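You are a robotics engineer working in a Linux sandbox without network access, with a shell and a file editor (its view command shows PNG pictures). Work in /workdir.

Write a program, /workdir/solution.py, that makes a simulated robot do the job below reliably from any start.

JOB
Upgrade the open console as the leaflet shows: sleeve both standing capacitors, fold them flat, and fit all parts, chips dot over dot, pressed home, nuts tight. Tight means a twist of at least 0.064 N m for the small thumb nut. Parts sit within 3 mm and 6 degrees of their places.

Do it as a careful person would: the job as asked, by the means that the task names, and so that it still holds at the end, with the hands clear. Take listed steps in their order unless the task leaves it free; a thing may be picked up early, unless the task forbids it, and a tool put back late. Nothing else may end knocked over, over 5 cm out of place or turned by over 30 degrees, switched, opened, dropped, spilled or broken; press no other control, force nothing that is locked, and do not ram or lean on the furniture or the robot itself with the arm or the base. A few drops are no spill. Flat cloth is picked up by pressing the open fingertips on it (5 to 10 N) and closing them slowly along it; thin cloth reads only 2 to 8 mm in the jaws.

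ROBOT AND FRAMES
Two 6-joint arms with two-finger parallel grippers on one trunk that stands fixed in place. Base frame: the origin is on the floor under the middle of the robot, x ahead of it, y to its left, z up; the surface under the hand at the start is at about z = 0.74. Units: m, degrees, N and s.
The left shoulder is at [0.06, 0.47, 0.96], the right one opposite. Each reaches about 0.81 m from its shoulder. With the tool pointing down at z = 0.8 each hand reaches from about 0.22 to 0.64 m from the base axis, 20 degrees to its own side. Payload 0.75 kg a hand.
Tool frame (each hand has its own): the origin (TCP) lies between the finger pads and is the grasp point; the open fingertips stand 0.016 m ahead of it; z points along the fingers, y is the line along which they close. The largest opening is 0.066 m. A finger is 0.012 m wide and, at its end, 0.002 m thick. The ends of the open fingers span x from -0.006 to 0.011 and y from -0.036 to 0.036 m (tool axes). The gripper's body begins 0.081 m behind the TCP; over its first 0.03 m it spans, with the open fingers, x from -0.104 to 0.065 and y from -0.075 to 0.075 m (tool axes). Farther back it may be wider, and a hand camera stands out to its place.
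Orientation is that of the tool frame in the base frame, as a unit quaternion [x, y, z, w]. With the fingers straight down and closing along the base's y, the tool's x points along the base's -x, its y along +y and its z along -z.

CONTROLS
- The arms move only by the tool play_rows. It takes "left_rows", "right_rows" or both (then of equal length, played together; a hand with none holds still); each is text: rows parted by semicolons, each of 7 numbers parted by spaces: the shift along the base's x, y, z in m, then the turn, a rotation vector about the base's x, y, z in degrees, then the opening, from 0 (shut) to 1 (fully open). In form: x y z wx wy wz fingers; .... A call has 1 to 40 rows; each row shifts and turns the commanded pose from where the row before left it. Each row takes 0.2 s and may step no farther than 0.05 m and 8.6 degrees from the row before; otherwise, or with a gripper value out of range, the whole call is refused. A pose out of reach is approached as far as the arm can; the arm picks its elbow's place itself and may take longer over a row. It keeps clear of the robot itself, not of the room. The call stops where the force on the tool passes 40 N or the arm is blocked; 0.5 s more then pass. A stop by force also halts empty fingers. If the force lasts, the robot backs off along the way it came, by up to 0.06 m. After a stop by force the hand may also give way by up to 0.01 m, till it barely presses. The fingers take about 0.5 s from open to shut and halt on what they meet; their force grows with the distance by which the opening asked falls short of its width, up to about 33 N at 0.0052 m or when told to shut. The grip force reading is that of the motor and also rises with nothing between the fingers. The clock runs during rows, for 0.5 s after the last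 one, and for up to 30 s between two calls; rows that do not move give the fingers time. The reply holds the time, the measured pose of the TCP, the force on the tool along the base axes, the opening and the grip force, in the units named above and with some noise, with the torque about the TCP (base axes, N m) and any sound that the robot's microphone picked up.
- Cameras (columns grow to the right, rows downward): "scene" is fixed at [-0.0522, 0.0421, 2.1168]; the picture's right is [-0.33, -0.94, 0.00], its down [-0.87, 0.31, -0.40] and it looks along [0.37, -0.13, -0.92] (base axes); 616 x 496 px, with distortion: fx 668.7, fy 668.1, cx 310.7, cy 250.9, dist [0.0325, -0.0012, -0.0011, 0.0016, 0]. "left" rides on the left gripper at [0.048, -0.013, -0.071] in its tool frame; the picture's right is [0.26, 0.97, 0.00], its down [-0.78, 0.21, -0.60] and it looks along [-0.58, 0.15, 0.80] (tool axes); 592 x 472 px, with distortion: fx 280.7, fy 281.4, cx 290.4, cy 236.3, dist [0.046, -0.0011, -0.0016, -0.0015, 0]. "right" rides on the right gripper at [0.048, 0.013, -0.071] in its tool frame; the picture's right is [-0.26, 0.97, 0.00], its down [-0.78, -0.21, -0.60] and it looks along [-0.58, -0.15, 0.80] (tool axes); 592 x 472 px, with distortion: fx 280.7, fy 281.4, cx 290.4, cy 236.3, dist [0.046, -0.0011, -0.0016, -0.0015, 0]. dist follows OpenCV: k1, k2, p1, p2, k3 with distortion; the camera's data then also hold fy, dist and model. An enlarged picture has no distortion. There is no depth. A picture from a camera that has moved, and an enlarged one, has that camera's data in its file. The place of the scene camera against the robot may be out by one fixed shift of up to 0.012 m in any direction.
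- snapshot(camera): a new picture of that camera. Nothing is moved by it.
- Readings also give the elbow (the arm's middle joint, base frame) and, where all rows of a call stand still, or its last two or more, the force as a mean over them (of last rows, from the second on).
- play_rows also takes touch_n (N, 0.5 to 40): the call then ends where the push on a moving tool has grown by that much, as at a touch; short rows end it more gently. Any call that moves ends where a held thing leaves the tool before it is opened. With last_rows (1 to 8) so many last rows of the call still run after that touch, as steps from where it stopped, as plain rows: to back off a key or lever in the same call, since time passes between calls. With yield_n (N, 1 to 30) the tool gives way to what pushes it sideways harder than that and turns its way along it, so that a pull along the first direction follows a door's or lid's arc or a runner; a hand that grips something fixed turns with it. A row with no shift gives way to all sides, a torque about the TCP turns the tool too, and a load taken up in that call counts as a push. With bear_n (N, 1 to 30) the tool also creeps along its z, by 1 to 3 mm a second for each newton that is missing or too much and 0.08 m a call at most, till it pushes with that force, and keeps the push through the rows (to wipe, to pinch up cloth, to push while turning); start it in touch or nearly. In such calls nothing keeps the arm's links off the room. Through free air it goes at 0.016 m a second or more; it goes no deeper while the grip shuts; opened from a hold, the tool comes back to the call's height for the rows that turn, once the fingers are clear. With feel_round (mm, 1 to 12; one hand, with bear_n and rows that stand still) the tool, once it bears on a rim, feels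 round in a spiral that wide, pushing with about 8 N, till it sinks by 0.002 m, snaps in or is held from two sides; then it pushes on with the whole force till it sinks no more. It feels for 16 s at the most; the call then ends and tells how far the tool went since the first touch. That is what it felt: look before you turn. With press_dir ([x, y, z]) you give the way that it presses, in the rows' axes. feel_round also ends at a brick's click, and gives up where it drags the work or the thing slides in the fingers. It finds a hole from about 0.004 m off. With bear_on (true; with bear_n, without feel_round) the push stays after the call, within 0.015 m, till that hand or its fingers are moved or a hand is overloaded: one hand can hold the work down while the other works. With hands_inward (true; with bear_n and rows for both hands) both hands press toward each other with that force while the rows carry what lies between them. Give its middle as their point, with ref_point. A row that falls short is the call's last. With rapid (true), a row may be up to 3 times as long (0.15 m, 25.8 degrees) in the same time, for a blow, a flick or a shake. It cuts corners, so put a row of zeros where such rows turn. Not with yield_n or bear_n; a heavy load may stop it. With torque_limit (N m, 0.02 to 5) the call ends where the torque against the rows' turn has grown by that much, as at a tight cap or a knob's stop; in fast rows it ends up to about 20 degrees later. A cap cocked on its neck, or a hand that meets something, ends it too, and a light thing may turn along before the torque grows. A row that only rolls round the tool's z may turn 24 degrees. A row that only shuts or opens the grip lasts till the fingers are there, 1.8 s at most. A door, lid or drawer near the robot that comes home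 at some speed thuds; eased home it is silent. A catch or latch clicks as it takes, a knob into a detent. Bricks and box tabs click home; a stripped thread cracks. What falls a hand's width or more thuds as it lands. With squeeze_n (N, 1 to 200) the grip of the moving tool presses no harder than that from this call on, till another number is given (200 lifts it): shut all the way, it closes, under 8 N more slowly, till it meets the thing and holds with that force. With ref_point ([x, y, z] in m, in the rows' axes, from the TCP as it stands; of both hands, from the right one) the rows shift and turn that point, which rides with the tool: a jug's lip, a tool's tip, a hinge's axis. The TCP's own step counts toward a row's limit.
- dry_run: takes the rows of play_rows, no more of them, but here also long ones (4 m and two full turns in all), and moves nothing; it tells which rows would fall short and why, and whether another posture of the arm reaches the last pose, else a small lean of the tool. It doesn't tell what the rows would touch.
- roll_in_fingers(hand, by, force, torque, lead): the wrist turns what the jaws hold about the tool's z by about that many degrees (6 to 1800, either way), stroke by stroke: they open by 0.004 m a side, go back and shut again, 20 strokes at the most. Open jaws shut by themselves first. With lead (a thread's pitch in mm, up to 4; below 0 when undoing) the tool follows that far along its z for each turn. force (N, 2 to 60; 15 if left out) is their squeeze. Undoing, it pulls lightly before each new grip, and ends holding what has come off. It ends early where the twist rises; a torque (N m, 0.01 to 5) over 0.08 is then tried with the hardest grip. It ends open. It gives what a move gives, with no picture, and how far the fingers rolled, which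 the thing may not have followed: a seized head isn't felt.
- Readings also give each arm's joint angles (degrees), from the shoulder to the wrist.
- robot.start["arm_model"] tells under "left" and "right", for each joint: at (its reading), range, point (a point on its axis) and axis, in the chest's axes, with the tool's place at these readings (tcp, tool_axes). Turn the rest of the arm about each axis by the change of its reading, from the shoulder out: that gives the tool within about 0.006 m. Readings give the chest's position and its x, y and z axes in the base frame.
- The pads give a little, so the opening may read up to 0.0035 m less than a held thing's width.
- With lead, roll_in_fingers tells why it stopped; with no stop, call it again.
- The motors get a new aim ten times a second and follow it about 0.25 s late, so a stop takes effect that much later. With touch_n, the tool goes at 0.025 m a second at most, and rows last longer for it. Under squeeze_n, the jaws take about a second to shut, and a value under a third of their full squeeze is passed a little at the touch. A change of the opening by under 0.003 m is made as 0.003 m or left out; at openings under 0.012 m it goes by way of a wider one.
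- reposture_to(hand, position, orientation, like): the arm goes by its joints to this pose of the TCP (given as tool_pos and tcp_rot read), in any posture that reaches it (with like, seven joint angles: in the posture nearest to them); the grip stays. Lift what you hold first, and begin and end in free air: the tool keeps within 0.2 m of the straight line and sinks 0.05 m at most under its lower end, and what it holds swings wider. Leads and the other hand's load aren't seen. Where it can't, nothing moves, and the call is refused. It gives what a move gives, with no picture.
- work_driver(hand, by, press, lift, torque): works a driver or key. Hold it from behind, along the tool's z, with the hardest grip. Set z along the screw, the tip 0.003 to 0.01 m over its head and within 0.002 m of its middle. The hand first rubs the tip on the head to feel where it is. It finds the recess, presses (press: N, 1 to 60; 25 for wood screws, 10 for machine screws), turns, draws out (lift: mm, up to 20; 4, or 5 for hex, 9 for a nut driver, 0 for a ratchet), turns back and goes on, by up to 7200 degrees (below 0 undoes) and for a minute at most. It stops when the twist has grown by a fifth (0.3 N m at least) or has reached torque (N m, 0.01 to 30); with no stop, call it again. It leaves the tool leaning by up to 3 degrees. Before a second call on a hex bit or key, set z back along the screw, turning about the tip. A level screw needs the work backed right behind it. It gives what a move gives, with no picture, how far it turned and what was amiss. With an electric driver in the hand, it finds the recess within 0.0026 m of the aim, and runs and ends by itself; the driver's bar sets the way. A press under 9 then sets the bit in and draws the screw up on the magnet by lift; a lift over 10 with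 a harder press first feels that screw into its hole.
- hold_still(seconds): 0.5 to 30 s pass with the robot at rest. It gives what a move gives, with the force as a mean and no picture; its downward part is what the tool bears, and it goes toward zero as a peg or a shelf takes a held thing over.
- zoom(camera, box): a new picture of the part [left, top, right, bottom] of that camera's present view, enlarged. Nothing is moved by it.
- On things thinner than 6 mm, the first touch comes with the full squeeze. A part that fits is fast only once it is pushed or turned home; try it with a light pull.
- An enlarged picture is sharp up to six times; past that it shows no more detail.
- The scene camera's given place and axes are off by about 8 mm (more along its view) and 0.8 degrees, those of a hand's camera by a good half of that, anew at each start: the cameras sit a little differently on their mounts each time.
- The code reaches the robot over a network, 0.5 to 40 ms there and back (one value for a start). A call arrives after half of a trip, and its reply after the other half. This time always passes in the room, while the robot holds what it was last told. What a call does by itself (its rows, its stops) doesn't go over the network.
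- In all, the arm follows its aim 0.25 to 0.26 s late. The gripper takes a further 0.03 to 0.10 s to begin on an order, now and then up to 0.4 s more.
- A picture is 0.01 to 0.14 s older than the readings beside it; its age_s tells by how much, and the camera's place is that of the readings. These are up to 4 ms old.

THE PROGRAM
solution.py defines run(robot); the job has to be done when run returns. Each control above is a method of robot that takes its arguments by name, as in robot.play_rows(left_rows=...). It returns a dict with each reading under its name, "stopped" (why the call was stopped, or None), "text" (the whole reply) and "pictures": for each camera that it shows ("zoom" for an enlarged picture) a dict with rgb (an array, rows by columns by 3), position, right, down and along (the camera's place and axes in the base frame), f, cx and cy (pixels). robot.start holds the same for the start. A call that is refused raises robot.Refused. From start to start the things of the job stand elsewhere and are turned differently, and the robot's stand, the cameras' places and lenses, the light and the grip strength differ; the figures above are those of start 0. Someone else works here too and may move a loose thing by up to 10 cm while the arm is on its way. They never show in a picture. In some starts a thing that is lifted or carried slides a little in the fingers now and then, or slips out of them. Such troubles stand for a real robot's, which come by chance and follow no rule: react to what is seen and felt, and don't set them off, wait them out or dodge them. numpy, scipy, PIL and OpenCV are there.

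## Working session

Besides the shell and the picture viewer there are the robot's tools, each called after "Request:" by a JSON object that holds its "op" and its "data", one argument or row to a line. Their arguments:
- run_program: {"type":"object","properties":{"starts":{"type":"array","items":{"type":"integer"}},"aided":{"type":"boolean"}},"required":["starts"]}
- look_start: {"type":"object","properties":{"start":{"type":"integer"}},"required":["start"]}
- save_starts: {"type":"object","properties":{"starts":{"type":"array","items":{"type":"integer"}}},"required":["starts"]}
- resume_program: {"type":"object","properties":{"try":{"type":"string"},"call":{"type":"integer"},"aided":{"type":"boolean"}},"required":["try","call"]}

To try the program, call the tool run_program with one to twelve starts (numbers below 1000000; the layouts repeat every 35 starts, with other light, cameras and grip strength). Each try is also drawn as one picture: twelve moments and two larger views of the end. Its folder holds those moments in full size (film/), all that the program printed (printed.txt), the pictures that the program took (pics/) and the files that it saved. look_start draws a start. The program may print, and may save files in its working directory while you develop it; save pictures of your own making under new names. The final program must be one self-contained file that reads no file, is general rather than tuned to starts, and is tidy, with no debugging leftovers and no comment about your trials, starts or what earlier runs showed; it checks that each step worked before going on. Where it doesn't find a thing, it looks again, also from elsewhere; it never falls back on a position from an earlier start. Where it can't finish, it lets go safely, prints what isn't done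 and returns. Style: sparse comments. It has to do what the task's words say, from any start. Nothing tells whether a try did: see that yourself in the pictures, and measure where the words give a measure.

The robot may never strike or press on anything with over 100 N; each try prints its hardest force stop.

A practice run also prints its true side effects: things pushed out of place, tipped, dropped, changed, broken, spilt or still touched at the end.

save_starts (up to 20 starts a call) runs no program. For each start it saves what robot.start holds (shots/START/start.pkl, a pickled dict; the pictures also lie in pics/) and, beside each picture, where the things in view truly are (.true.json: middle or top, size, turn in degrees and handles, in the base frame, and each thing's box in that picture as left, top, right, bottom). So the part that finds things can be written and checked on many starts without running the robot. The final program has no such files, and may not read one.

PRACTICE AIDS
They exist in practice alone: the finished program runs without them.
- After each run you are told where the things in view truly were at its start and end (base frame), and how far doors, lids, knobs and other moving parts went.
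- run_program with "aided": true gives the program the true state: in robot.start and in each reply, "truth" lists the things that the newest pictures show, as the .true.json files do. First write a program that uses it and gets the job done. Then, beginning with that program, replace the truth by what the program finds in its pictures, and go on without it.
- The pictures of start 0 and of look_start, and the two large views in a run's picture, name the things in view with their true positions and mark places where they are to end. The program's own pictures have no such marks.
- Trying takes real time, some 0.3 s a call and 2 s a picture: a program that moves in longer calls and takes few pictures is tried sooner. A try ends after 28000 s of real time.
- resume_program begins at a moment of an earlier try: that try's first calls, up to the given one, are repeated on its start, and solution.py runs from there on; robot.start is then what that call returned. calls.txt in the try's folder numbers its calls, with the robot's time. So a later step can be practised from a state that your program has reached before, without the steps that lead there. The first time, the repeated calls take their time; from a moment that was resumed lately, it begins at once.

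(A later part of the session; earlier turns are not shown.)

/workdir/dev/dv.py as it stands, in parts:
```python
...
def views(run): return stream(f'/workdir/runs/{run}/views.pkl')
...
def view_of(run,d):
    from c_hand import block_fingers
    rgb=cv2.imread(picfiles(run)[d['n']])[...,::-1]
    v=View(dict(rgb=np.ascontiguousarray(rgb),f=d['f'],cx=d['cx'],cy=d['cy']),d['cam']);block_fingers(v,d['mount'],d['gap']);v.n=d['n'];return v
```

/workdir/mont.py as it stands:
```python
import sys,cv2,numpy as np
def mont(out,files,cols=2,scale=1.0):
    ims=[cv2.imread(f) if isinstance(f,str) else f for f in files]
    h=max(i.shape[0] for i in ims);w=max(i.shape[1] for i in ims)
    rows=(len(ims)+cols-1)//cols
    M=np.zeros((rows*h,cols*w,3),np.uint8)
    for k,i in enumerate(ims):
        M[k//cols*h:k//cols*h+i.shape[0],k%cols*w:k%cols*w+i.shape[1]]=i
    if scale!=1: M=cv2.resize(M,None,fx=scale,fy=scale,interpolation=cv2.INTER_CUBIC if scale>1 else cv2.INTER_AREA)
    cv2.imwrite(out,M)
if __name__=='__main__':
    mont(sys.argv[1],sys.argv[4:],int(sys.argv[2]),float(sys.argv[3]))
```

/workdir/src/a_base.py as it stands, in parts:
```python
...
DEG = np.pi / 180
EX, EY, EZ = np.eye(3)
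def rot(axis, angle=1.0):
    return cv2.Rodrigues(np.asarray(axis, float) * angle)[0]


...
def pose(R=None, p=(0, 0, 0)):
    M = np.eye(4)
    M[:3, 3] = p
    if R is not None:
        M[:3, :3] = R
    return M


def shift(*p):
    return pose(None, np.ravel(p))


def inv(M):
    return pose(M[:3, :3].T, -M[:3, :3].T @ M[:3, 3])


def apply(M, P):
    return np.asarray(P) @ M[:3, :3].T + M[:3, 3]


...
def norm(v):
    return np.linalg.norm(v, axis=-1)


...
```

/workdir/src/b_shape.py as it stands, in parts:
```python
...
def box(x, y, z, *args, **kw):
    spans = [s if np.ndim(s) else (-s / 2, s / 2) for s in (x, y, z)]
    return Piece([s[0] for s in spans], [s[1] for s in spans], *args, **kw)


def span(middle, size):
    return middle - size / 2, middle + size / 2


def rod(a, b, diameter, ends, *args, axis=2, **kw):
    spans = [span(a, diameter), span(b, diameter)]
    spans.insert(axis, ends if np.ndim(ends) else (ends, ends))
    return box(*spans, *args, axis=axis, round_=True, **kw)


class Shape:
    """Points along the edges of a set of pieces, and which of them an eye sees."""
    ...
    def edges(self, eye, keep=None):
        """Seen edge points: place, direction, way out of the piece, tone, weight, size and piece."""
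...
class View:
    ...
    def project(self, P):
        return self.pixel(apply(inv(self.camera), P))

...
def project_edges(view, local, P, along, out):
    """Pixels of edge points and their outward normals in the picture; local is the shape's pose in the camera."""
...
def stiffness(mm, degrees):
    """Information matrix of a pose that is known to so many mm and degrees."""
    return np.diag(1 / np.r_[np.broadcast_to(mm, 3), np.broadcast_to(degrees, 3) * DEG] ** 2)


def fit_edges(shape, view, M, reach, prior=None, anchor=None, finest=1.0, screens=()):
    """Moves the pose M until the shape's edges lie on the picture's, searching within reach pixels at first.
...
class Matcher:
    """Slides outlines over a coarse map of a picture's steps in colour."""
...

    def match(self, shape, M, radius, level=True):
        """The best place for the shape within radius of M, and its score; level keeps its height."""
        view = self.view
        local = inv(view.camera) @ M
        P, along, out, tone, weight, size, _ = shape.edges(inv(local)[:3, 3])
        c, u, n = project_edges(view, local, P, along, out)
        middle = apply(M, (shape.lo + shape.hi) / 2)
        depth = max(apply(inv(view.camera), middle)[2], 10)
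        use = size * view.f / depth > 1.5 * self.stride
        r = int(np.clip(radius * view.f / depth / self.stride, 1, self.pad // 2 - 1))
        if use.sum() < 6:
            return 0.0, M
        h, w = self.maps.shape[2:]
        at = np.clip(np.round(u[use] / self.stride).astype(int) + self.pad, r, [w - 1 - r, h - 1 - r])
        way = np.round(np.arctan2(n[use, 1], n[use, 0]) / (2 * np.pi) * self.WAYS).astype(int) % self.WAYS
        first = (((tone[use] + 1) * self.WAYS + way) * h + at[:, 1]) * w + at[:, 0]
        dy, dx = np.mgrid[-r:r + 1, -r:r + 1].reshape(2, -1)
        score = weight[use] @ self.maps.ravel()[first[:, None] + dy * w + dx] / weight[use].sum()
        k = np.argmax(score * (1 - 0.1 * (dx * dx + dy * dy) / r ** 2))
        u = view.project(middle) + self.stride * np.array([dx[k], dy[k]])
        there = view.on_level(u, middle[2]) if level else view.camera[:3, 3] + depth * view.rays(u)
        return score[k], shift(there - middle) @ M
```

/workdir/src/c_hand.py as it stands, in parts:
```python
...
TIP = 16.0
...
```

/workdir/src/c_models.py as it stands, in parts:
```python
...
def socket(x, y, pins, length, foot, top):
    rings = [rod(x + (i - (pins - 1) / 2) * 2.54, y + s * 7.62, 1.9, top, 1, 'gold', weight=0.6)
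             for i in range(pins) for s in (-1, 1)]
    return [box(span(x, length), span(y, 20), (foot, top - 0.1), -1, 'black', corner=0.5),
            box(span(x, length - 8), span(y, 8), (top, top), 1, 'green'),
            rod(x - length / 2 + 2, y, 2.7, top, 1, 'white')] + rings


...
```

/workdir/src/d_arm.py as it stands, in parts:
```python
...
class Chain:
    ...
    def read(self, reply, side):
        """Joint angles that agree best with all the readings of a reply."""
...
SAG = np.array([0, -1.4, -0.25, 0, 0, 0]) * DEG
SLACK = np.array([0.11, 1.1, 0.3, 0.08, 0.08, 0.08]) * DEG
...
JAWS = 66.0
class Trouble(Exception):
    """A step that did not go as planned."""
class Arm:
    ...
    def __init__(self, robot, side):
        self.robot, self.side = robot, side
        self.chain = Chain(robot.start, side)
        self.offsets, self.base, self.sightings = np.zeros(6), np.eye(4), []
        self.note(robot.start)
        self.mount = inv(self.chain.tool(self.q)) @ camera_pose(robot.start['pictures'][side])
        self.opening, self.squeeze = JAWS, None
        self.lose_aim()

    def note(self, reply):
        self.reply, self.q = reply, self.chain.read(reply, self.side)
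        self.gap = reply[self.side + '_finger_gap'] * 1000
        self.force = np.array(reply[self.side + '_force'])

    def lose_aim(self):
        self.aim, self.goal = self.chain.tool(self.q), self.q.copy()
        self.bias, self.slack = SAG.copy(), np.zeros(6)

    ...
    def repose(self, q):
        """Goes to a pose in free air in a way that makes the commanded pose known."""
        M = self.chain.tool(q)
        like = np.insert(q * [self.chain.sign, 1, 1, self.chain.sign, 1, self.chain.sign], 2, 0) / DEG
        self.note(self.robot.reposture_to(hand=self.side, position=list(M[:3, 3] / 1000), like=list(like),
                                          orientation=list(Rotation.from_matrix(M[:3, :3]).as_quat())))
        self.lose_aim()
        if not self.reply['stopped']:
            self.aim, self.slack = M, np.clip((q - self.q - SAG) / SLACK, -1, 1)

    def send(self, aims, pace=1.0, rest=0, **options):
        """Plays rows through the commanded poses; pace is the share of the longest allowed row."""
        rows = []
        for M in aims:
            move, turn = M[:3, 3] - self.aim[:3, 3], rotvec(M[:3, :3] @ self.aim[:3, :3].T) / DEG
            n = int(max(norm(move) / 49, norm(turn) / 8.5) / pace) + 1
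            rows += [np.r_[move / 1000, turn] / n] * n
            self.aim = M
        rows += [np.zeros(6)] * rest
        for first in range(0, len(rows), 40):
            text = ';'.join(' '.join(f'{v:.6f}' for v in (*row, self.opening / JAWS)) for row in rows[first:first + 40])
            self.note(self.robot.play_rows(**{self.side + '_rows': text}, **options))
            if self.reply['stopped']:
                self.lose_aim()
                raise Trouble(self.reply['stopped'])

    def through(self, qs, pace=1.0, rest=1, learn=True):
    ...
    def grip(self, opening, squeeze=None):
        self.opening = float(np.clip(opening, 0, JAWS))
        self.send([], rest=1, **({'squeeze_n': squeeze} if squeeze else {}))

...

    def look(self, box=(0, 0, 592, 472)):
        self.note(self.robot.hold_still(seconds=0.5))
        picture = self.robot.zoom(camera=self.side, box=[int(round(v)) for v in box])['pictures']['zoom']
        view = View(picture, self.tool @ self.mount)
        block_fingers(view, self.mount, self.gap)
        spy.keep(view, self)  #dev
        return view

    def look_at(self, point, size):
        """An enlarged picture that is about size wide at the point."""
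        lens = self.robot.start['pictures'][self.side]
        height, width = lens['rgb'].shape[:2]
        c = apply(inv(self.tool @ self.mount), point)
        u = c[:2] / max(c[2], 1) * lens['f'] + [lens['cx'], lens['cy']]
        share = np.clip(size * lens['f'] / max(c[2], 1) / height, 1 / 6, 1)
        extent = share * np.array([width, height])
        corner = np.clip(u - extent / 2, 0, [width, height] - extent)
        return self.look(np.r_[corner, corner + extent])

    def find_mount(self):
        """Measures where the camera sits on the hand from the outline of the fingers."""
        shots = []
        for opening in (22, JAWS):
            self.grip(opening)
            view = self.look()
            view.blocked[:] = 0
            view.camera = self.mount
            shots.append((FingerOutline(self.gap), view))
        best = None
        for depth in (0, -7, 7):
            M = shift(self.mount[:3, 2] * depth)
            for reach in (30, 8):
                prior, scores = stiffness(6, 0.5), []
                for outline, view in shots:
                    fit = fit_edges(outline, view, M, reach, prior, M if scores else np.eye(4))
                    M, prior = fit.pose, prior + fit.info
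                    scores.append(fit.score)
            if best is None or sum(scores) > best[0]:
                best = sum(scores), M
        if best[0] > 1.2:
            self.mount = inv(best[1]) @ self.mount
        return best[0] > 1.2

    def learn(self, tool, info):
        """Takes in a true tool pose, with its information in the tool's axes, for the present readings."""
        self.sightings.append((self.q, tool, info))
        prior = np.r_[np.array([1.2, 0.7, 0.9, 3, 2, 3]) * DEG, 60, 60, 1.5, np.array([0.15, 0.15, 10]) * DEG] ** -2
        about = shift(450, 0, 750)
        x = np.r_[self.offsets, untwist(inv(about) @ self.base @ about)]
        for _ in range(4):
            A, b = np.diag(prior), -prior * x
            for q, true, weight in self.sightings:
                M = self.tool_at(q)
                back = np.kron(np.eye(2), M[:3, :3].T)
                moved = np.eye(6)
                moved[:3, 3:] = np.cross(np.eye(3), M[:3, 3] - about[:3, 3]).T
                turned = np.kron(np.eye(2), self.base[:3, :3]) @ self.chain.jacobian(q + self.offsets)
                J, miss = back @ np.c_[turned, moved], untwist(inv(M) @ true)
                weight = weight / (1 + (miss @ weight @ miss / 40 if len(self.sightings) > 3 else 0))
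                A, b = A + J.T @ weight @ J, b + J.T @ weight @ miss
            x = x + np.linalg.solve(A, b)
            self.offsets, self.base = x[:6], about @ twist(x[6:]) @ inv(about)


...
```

View /workdir/tmp/a.png

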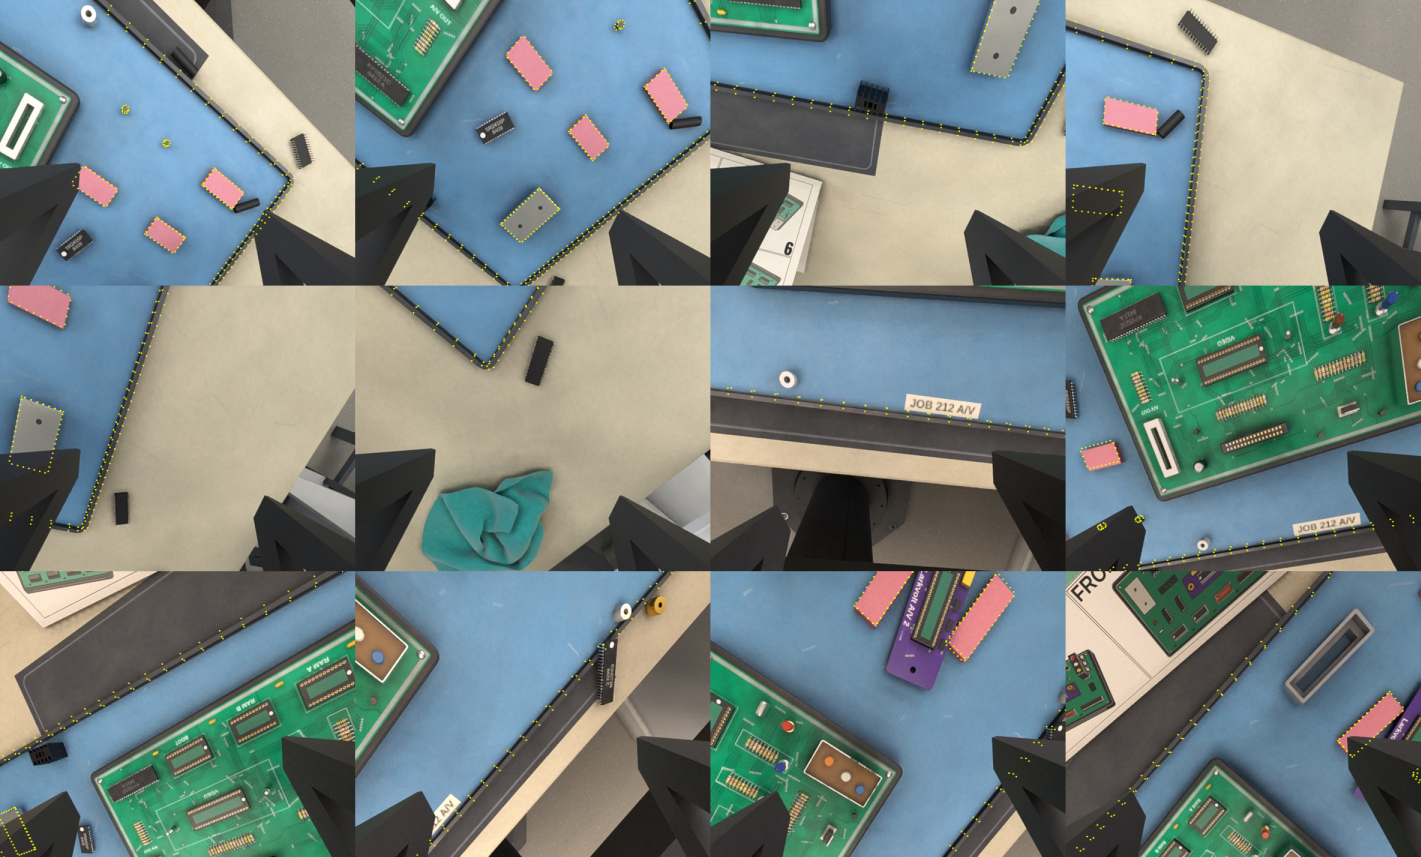

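```bash
cd /workdir; cat >> src/c_models.py <<'E'


# ---------------------------------------------------------------- the tray
# Tray frame: origin on its floor, in the middle.

TABLE, FLOOR = 740.0, 745.0
PADS = ((-25, 280, 20, 36), (-25, 200, 20, 36), (-95, 300, 20, 40), (35, -205, 20, 56), (-35, -235, 20, 60),
        (60, -305, 52, 18), (65, 295, 49, 25))
PEGS = ((-95, 230), (-95, 185))


def tray_pieces():
    return ([box(span(s * 147.5, 4.6), 712, (-5, 6), -1) for s in (-1, 1)]
            + [box(292, span(s * 357.5, 4.6), (-5, 6), -1) for s in (-1, 1)]
            + [box(span(x, a), span(y, b), (0, 8), 1, 'pink', weight=2) for x, y, a, b in PADS]
            + [rod(x, y, 5.4, (0, 9), -1) for x, y in PEGS])


# ---------------------------------------------------------------- the parts
# Each part's frame lies at the middle of its foot, with the console's axes once it is fitted.

PAD_POINTS = np.array([[x, 0, z] for x in np.linspace(-0.7, 7.5, 5) for z in (15.6, 14.4, 13.2, 12)])
TIP_MIDDLE = np.array([3.4, 0, TIP])


class Grip:
    """Two opposite sides by which a part can be held: the axis across them and the box that they bound."""

    def __init__(self, axis, sides, cost=0.0, fits=True, slide=(0,)):
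        self.axis, self.lo, self.hi, self.cost, self.fits, self.slide = axis, sides.lo, sides.hi, cost, fits, slide

    def holds(self):
        """For each way of coming in, tool poses in the part's frame and how poorly each holds."""
        across, middle, size = np.eye(3)[self.axis], (self.lo + self.hi) / 2, self.hi - self.lo
        others = [i for i in range(3) if i != self.axis]
        longer = np.eye(3)[max(others, key=lambda i: size[i])]
        for flip in (1, -1):
            for a in np.arange(48) * 7.5 * DEG:
                ahead = rot(across, a) @ np.eye(3)[others[1]]
                R = np.c_[np.cross(flip * across, ahead), flip * across, ahead]
                to_edge = np.min(size / 2 / (np.abs(ahead) + 1e-9))
                depths = np.minimum([0.6, 1.4, 2.2, 3, 4, 5.5, 7.5, 10], 2 * to_edge + 3)
                tips = np.array([middle + s * longer + (d - to_edge) * ahead for s in self.slide for d in depths])
                pads = (PAD_POINTS - TIP_MIDDLE) @ R.T + tips[:, None] - middle
                inside = np.clip(np.min((size / 2 - np.abs(pads))[..., others], -1) + 0.5, 0, 1).sum(1)
                poor = 2.5 / (inside + 1e-3) + 1.0 / np.tile(depths, len(self.slide)) ** 2
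                yield [pose(R, t - R @ TIP_MIDDLE) for t in tips], poor + 0.02 * np.abs(np.repeat(self.slide, 8))


class Kind:
    """What a part looks like, how it can be held and how it can lie."""

    def __init__(self, name, pieces, hull, grips, rests, turns=1, two_ended=False, squeeze=15):
        self.name, self.shape, self.hull, self.grips, self.squeeze = name, Shape(pieces, 1.0), hull, grips, squeeze
        self.round = turns > 2
        self.outer = np.concatenate([hull_points(p) for p in hull])
        self.middle = (self.outer.min(0) + self.outer.max(0)) / 2
        self.radius = norm(self.outer - self.middle).max()
        self.rests = [pose(R, -R @ self.middle * [1, 1, 0] - EZ * np.min(self.outer @ R[2])) for R in rests]
        ends = [np.eye(4)] + [pose(rot(EY, np.pi), 2 * self.middle * EZ)] * two_ended
        self.likes = np.array([E @ pose(rot(EZ, 2 * np.pi * k / turns)) for E in ends for k in range(turns)])
        self._holds = None

    def holds(self):
        """Tool poses by way and place, their costs, and each way's grip."""
        if self._holds is None:
            ways = [(np.resize(G, (24, 4, 4)), np.where(np.arange(24) < len(G), np.resize(poor, 24) + g.cost, np.inf), g)
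                    for g in self.grips for G, poor in g.holds()]
            count = 8 * max(len(g.slide) for g in self.grips)
            G, cost, grips = zip(*ways)
            self._holds = np.array(G)[:, :count], np.array(cost)[:, :count], grips
        return self._holds


def corners(lo, hi):
    return np.array([[x, y, z] for x in (lo[0], hi[0]) for y in (lo[1], hi[1]) for z in (lo[2], hi[2])], float)


def hull_points(p):
    P = corners(p.lo, p.hi)
    if not p.round:
        return P
    middle, across = (p.lo + p.hi) / 2, np.arange(3) != p.axis
    turns = [rot(np.eye(3)[p.axis], a) for a in np.arange(4) * 22.5 * DEG]
    return np.concatenate([(P - middle) * np.where(across, 0.5 ** 0.5, 1) @ R + middle for R in turns])


UPRIGHT, UPSIDE_DOWN = np.eye(3), rot(EX, np.pi)
ON_SIDES, ON_ENDS = ([rot(axis, s * np.pi / 2) for s in (1, -1)] for axis in (EX, EY))


def chip(name, pins, paint):
    length = pins * 2.54 + 1.6
    places = [((i - (pins - 1) / 2) * 2.54, s) for i in range(pins) for s in (-1, 1)]
    pieces = [box(length, 14, (4.6, 8), 0 if paint == 'orange' else -1, 'black'),
              box(length - 1, 13, (8.01, 8.01), 0, paint, weight=0),
              rod(3.5 - length / 2, 0, 4.5, 8.1, 1, 'white', weight=1.5)]
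    pieces += [box(span(x, 1.45), span(s * 7.4, 0.7), (4.5, 6.3), weight=0.25) for x, s in places]
    pieces += [box(span(x, 0.5), span(s * 7.62, 0.25), (0, 4.5), weight=0.08) for x, s in places]
    grips = [Grip(1, box(length, 15.6, (2.5, 8)), slide=(0, -length / 4, length / 4)),
             Grip(0, box(length, 14, (4.6, 8)), 0.1), Grip(2, box(length, 14, (0, 8)), 2, False)]
    return Kind(name, pieces, [box(length, 15.6, (0, 8))], grips, [UPRIGHT, *ON_SIDES, UPSIDE_DOWN])


def card():
    board = box(108, 40, (10.4, 12), 0, 'purple', corner=3)
    pieces = [board, rod(-45, 0, 4.65, 12.05), rod(45, 0, 4.65, 12.05),
              box(span(-28, 11.7), span(15.45, 6.9), (12, 15.3), 1, 'yellow')]
    pieces += [box(span(x, 7.85), span(13.85, 7.2), (12, 13.3), -1, weight=0.5) for x in (-8.05, 5.95, 19.85)]
    pieces += socket(0, 0, 20, 53, 12, 16.4) + [box(52, 18, (4.4, 10.4), -1, weight=0.2)]
    hull = [board, box(53, 20, (0, 16.4)), box(span(-28, 11.7), span(15.45, 6.9), (12, 15.3))]
    grips = [Grip(1, box(100, 40, (7, 12)), slide=(0, -14, 14)), Grip(1, box(53, 20, (12, 16.4)), 1.0)]
    return Kind('upgrade card', pieces, hull, grips, [UPRIGHT, UPSIDE_DOWN])


def jack():
    body, tongue = box(15.8, 54, (5, 27), -1, 'black', corner=0.5), box(4.5, 36, (0, 5), -1, weight=0.5)
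    pieces, barrels = [body, tongue], []
    for y, paint in ((-17.15, 'yellow'), (0, 'white'), (17.15, 'red')):
        barrels.append(rod(y, 17, 8.15, (9.8, 17.8), 0, axis=0, weight=0.6))
        pieces += [rod(0, y, 8.9, 27.1, 1, paint), rod(y, 17, 12, (8, 9.8), 1, paint, axis=0, weight=0.6)]
    return Kind('jack block', pieces + barrels, [body, tongue] + barrels, [Grip(1, body)],
                [rot(EY, 39 * DEG), rot(EY, -np.pi / 2), UPSIDE_DOWN])


def heat_sink():
    pieces = [box(25.2, 9, (0, 25), -1, 'black'), box(10.65, 5, (25.1, 25.1), -1, weight=0.6)]
    pieces += [box(span((i - 2.5) * 5, 1.05), 16, (0, 25), -1, weight=1 if i % 5 == 0 else 0.5) for i in range(6)]
    body = box(26, 16, (0, 25))
    return Kind('heat sink', pieces, [body], [Grip(0, body), Grip(1, body, 0.2), Grip(2, body, 1, False)],
                [UPRIGHT, ON_SIDES[0], ON_ENDS[0], UPSIDE_DOWN], 2)


def lid():
    body = box(29.3, 53, (0.2, 10), 0, 'metal')
    pieces = [body] + [rod(0, y, 4.2, 10.05, -1) for y in (-14, 14)]
    return Kind('modulator lid', pieces, [box(30.5, 54.5, (0, 10))], [Grip(0, body, slide=(0, -10, 10)), Grip(1, body, 0.2)],
                [UPRIGHT, ON_SIDES[0], ON_ENDS[0], UPSIDE_DOWN], 2)


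def guide():
    body = box(72, 22, (0, 26), 0, 'grey', corner=2)
    pieces = [body, box(66.9, 16.9, (26.05, 26.05), -1, corner=1)]
    return Kind('cartridge guide', pieces, [body], [Grip(1, body, slide=(0, -16, 16)), Grip(2, body, 1, False)],
                [UPRIGHT, ON_SIDES[0], UPSIDE_DOWN], 2)


def tube(name, diameter, bore, length, tone, paint, collar=0.0, **more):
    body = rod(0, 0, diameter, (collar, length), tone, paint)
    solids = [body] + [rod(0, 0, 9.4, (0, collar), tone, paint)] * (collar > 0)
    holes = [rod(0, 0, bore, length + 0.05, -1), rod(0, 0, bore, -0.05, -1, facing=-1)]
    grips = [Grip(1, box(3, diameter, (collar, length))), Grip(2, box(0.8 * diameter, 0.8 * diameter, (0, length)), 1, False)]
    rests = [UPRIGHT] * (length < 2 * diameter) + [ON_ENDS[0]] + [UPSIDE_DOWN] * (collar > 0)
    return Kind(name, solids + holes, solids, grips, rests, 24, collar == 0, **more)


MEMORY, BOOT, GRAPHICS = chip('memory chip', 12, 'black'), chip('boot chip', 14, 'orange'), chip('graphics chip', 20, 'black')
CARD, JACK, SINK, LID, GUIDE = card(), jack(), heat_sink(), lid(), guide()
SLEEVE = tube('sleeve', 8.5, 6.9, 26, -1, 'black', squeeze=5)
SPACER = tube('spacer', 11, 4.6, 11.4, 0, 'white')
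NUT = tube('thumb nut', 13, 4.3, 13, 0, 'gold', 3.8)
KINDS = (SLEEVE, BOOT, MEMORY, SPACER, CARD, NUT, GRAPHICS, LID, SINK, JACK, GUIDE)
E
cat >> src/b_shape.py <<'E'


def track(shape, view, M, radius, prior, turns=(0,), screens=(), level=True, grain=0.8):
    """Finds a shape that lies within radius of M, turned about the vertical by about one of the given angles."""
    middle = apply(M, (shape.lo + shape.hi) / 2)
    matcher = Matcher(view, max(grain, radius / 25) * view.f / max(apply(inv(view.camera), middle)[2], 50))
    found = [matcher.match(shape, shift(middle) @ pose(rot(EZ, t * DEG)) @ shift(-middle) @ M, radius, level) for t in turns]
    return fit_edges(shape, view, max(found, key=lambda f: f[0])[1], 2.5 * matcher.stride, prior, screens=screens)
E
python3 - <<'E'
import re
s=open('/workdir/src/d_arm.py').read()
s=s.replace("""        self.opening, self.squeeze = JAWS, None
""","""        self.opening, self.adrift = JAWS, True
""")
s=s.replace("""            self.aim, self.slack = M, np.clip((q - self.q - SAG) / SLACK, -1, 1)
""","""            self.aim, self.slack, self.adrift = M, np.clip((q - self.q - SAG) / SLACK, -1, 1), False
""")
s=s.replace("""            if self.reply['stopped']:
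                self.lose_aim()
                raise Trouble(self.reply['stopped'])
""","""            self.adrift |= 'out of reach' in self.reply['text']
            if self.reply['stopped'] or 'out of reach' in self.reply['text']:
                self.lose_aim()
                raise Trouble(self.reply['stopped'] or 'out of reach')
""")
a=s.index("        best = None\n        for depth");b=s.index("    def learn")
s=s[:a]+'''        steps = np.stack(np.meshgrid(*[np.arange(-15, 15.1, 1.25)] * 3), -1).reshape(-1, 3)
        score = -0.001 * norm(steps)
        for outline, view in shots:
            matcher = Matcher(view, 5)
            P, along, out, tone = (v[::3] for v in outline.edges(None)[:4])
            n = project_edges(view, inv(self.mount), P, along, out)[2]
            for point, way in zip(P, n):
                score += matcher.support(view.project(point + steps), way, -1) / len(P)
        best = None
        for k in np.argsort(-score)[[0, 5, 20]]:
            M = shift(steps[k])
            for reach in (12, 6):
                prior, scores = stiffness(6, 0.5), []
                for outline, view in shots:
                    fit = fit_edges(outline, view, M, reach, prior, M if scores else shift(steps[k]))
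                    M, prior = fit.pose, prior + fit.info
                    scores.append(fit.score)
            if best is None or sum(scores) > best[0]:
                best = sum(scores), M
        spy.log('mount', best[0], (inv(best[1]) @ self.mount)[:3, 3])  #dev
        if best[0] > 1.2:
            self.mount = inv(best[1]) @ self.mount
        return best[0] > 1.2

'''+s[b:]
s=s.replace("""    def look(self, box=(0, 0, 592, 472)):
        self.note(self.robot.hold_still(seconds=0.5))
""","""    def look(self, box=(0, 0, 592, 472), settle=True):
        if settle:
            self.note(self.robot.hold_still(seconds=0.5))
""")
s=s.replace("def look_at(self, point, size):","def look_at(self, point, size, settle=True):").replace("corner + extent])\n","corner + extent], settle)\n")
s=s.replace("""            view = self.look()
            view.blocked""","""            view = self.look(settle=False)
            view.blocked""").replace("self.send([], rest=1, **({'squeeze_n'","self.send([], rest=2, **({'squeeze_n'")
open('/workdir/src/d_arm.py','w').write(s)
s=open('/workdir/src/b_shape.py').read()
s=s.replace("""    def match(self, shape""","""    def way(self, n):
        return np.round(np.arctan2(n[..., 1], n[..., 0]) / (2 * np.pi) * self.WAYS).astype(int) % self.WAYS

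    def support(self, u, n, tone):
        at = np.clip(np.round(u / self.stride).astype(int) + self.pad, 0, np.array(self.maps.shape[:1:-1]) - 1)
        return self.maps[tone + 1, self.way(n), at[..., 1], at[..., 0]]

    def match(self, shape""")
s=s.replace("""        way = np.round(np.arctan2(n[use, 1], n[use, 0]) / (2 * np.pi) * self.WAYS).astype(int) % self.WAYS
""","").replace("self.WAYS + way) * h","self.WAYS + self.way(n[use])) * h")
open('/workdir/src/b_shape.py','w').write(s)
E
cd dev; cat > t9.py <<'E'
from dv import *
from d_arm import *
import time
class Fake(Arm):
    def __init__(s,run,ns):
        V={d['n']:d for d in views(run) if 'cam' in d};s.vs=[V[n] for n in ns];s.run=run;s.mount=s.vs[0]['mount']
    def grip(s,o): s.d=s.vs.pop(0);s.gap=s.d['gap']
    def look(s,settle=0): return view_of(s.run,s.d)
for r in (1,5,6,7,9):
    for ns in((5,8),(11,14)):
        t=time.time();Fake(f'007_start{r}',ns).find_mount()
print(time.time()-t)
E
OMP_NUM_THREADS=1 python3 t9.py
```

```text
mount 1.9152805213130053 [ 45.45  15.06 -69.76]
mount 1.7690910958591293 [ 51.32 -11.62 -74.  ]
mount 1.8746852423237907 [ 50.03  12.77 -74.04]
mount 1.8380939375775955 [ 47.6  -15.44 -72.79]
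mount 1.8746293403433145 [ 49.36  13.18 -73.76]
mount 1.80506642228712 [ 49.78 -10.43 -73.19]
mount 1.8833040807400092 [ 42.3    4.29 -67.91]
mount 1.8380669136022303 [ 34.23 -11.02 -61.89]
mount 1.8811461865102097 [ 52.01  13.82 -72.71]
mount 1.8338692751812953 [ 46.56 -12.61 -68.17]
0.8676738739013672
```

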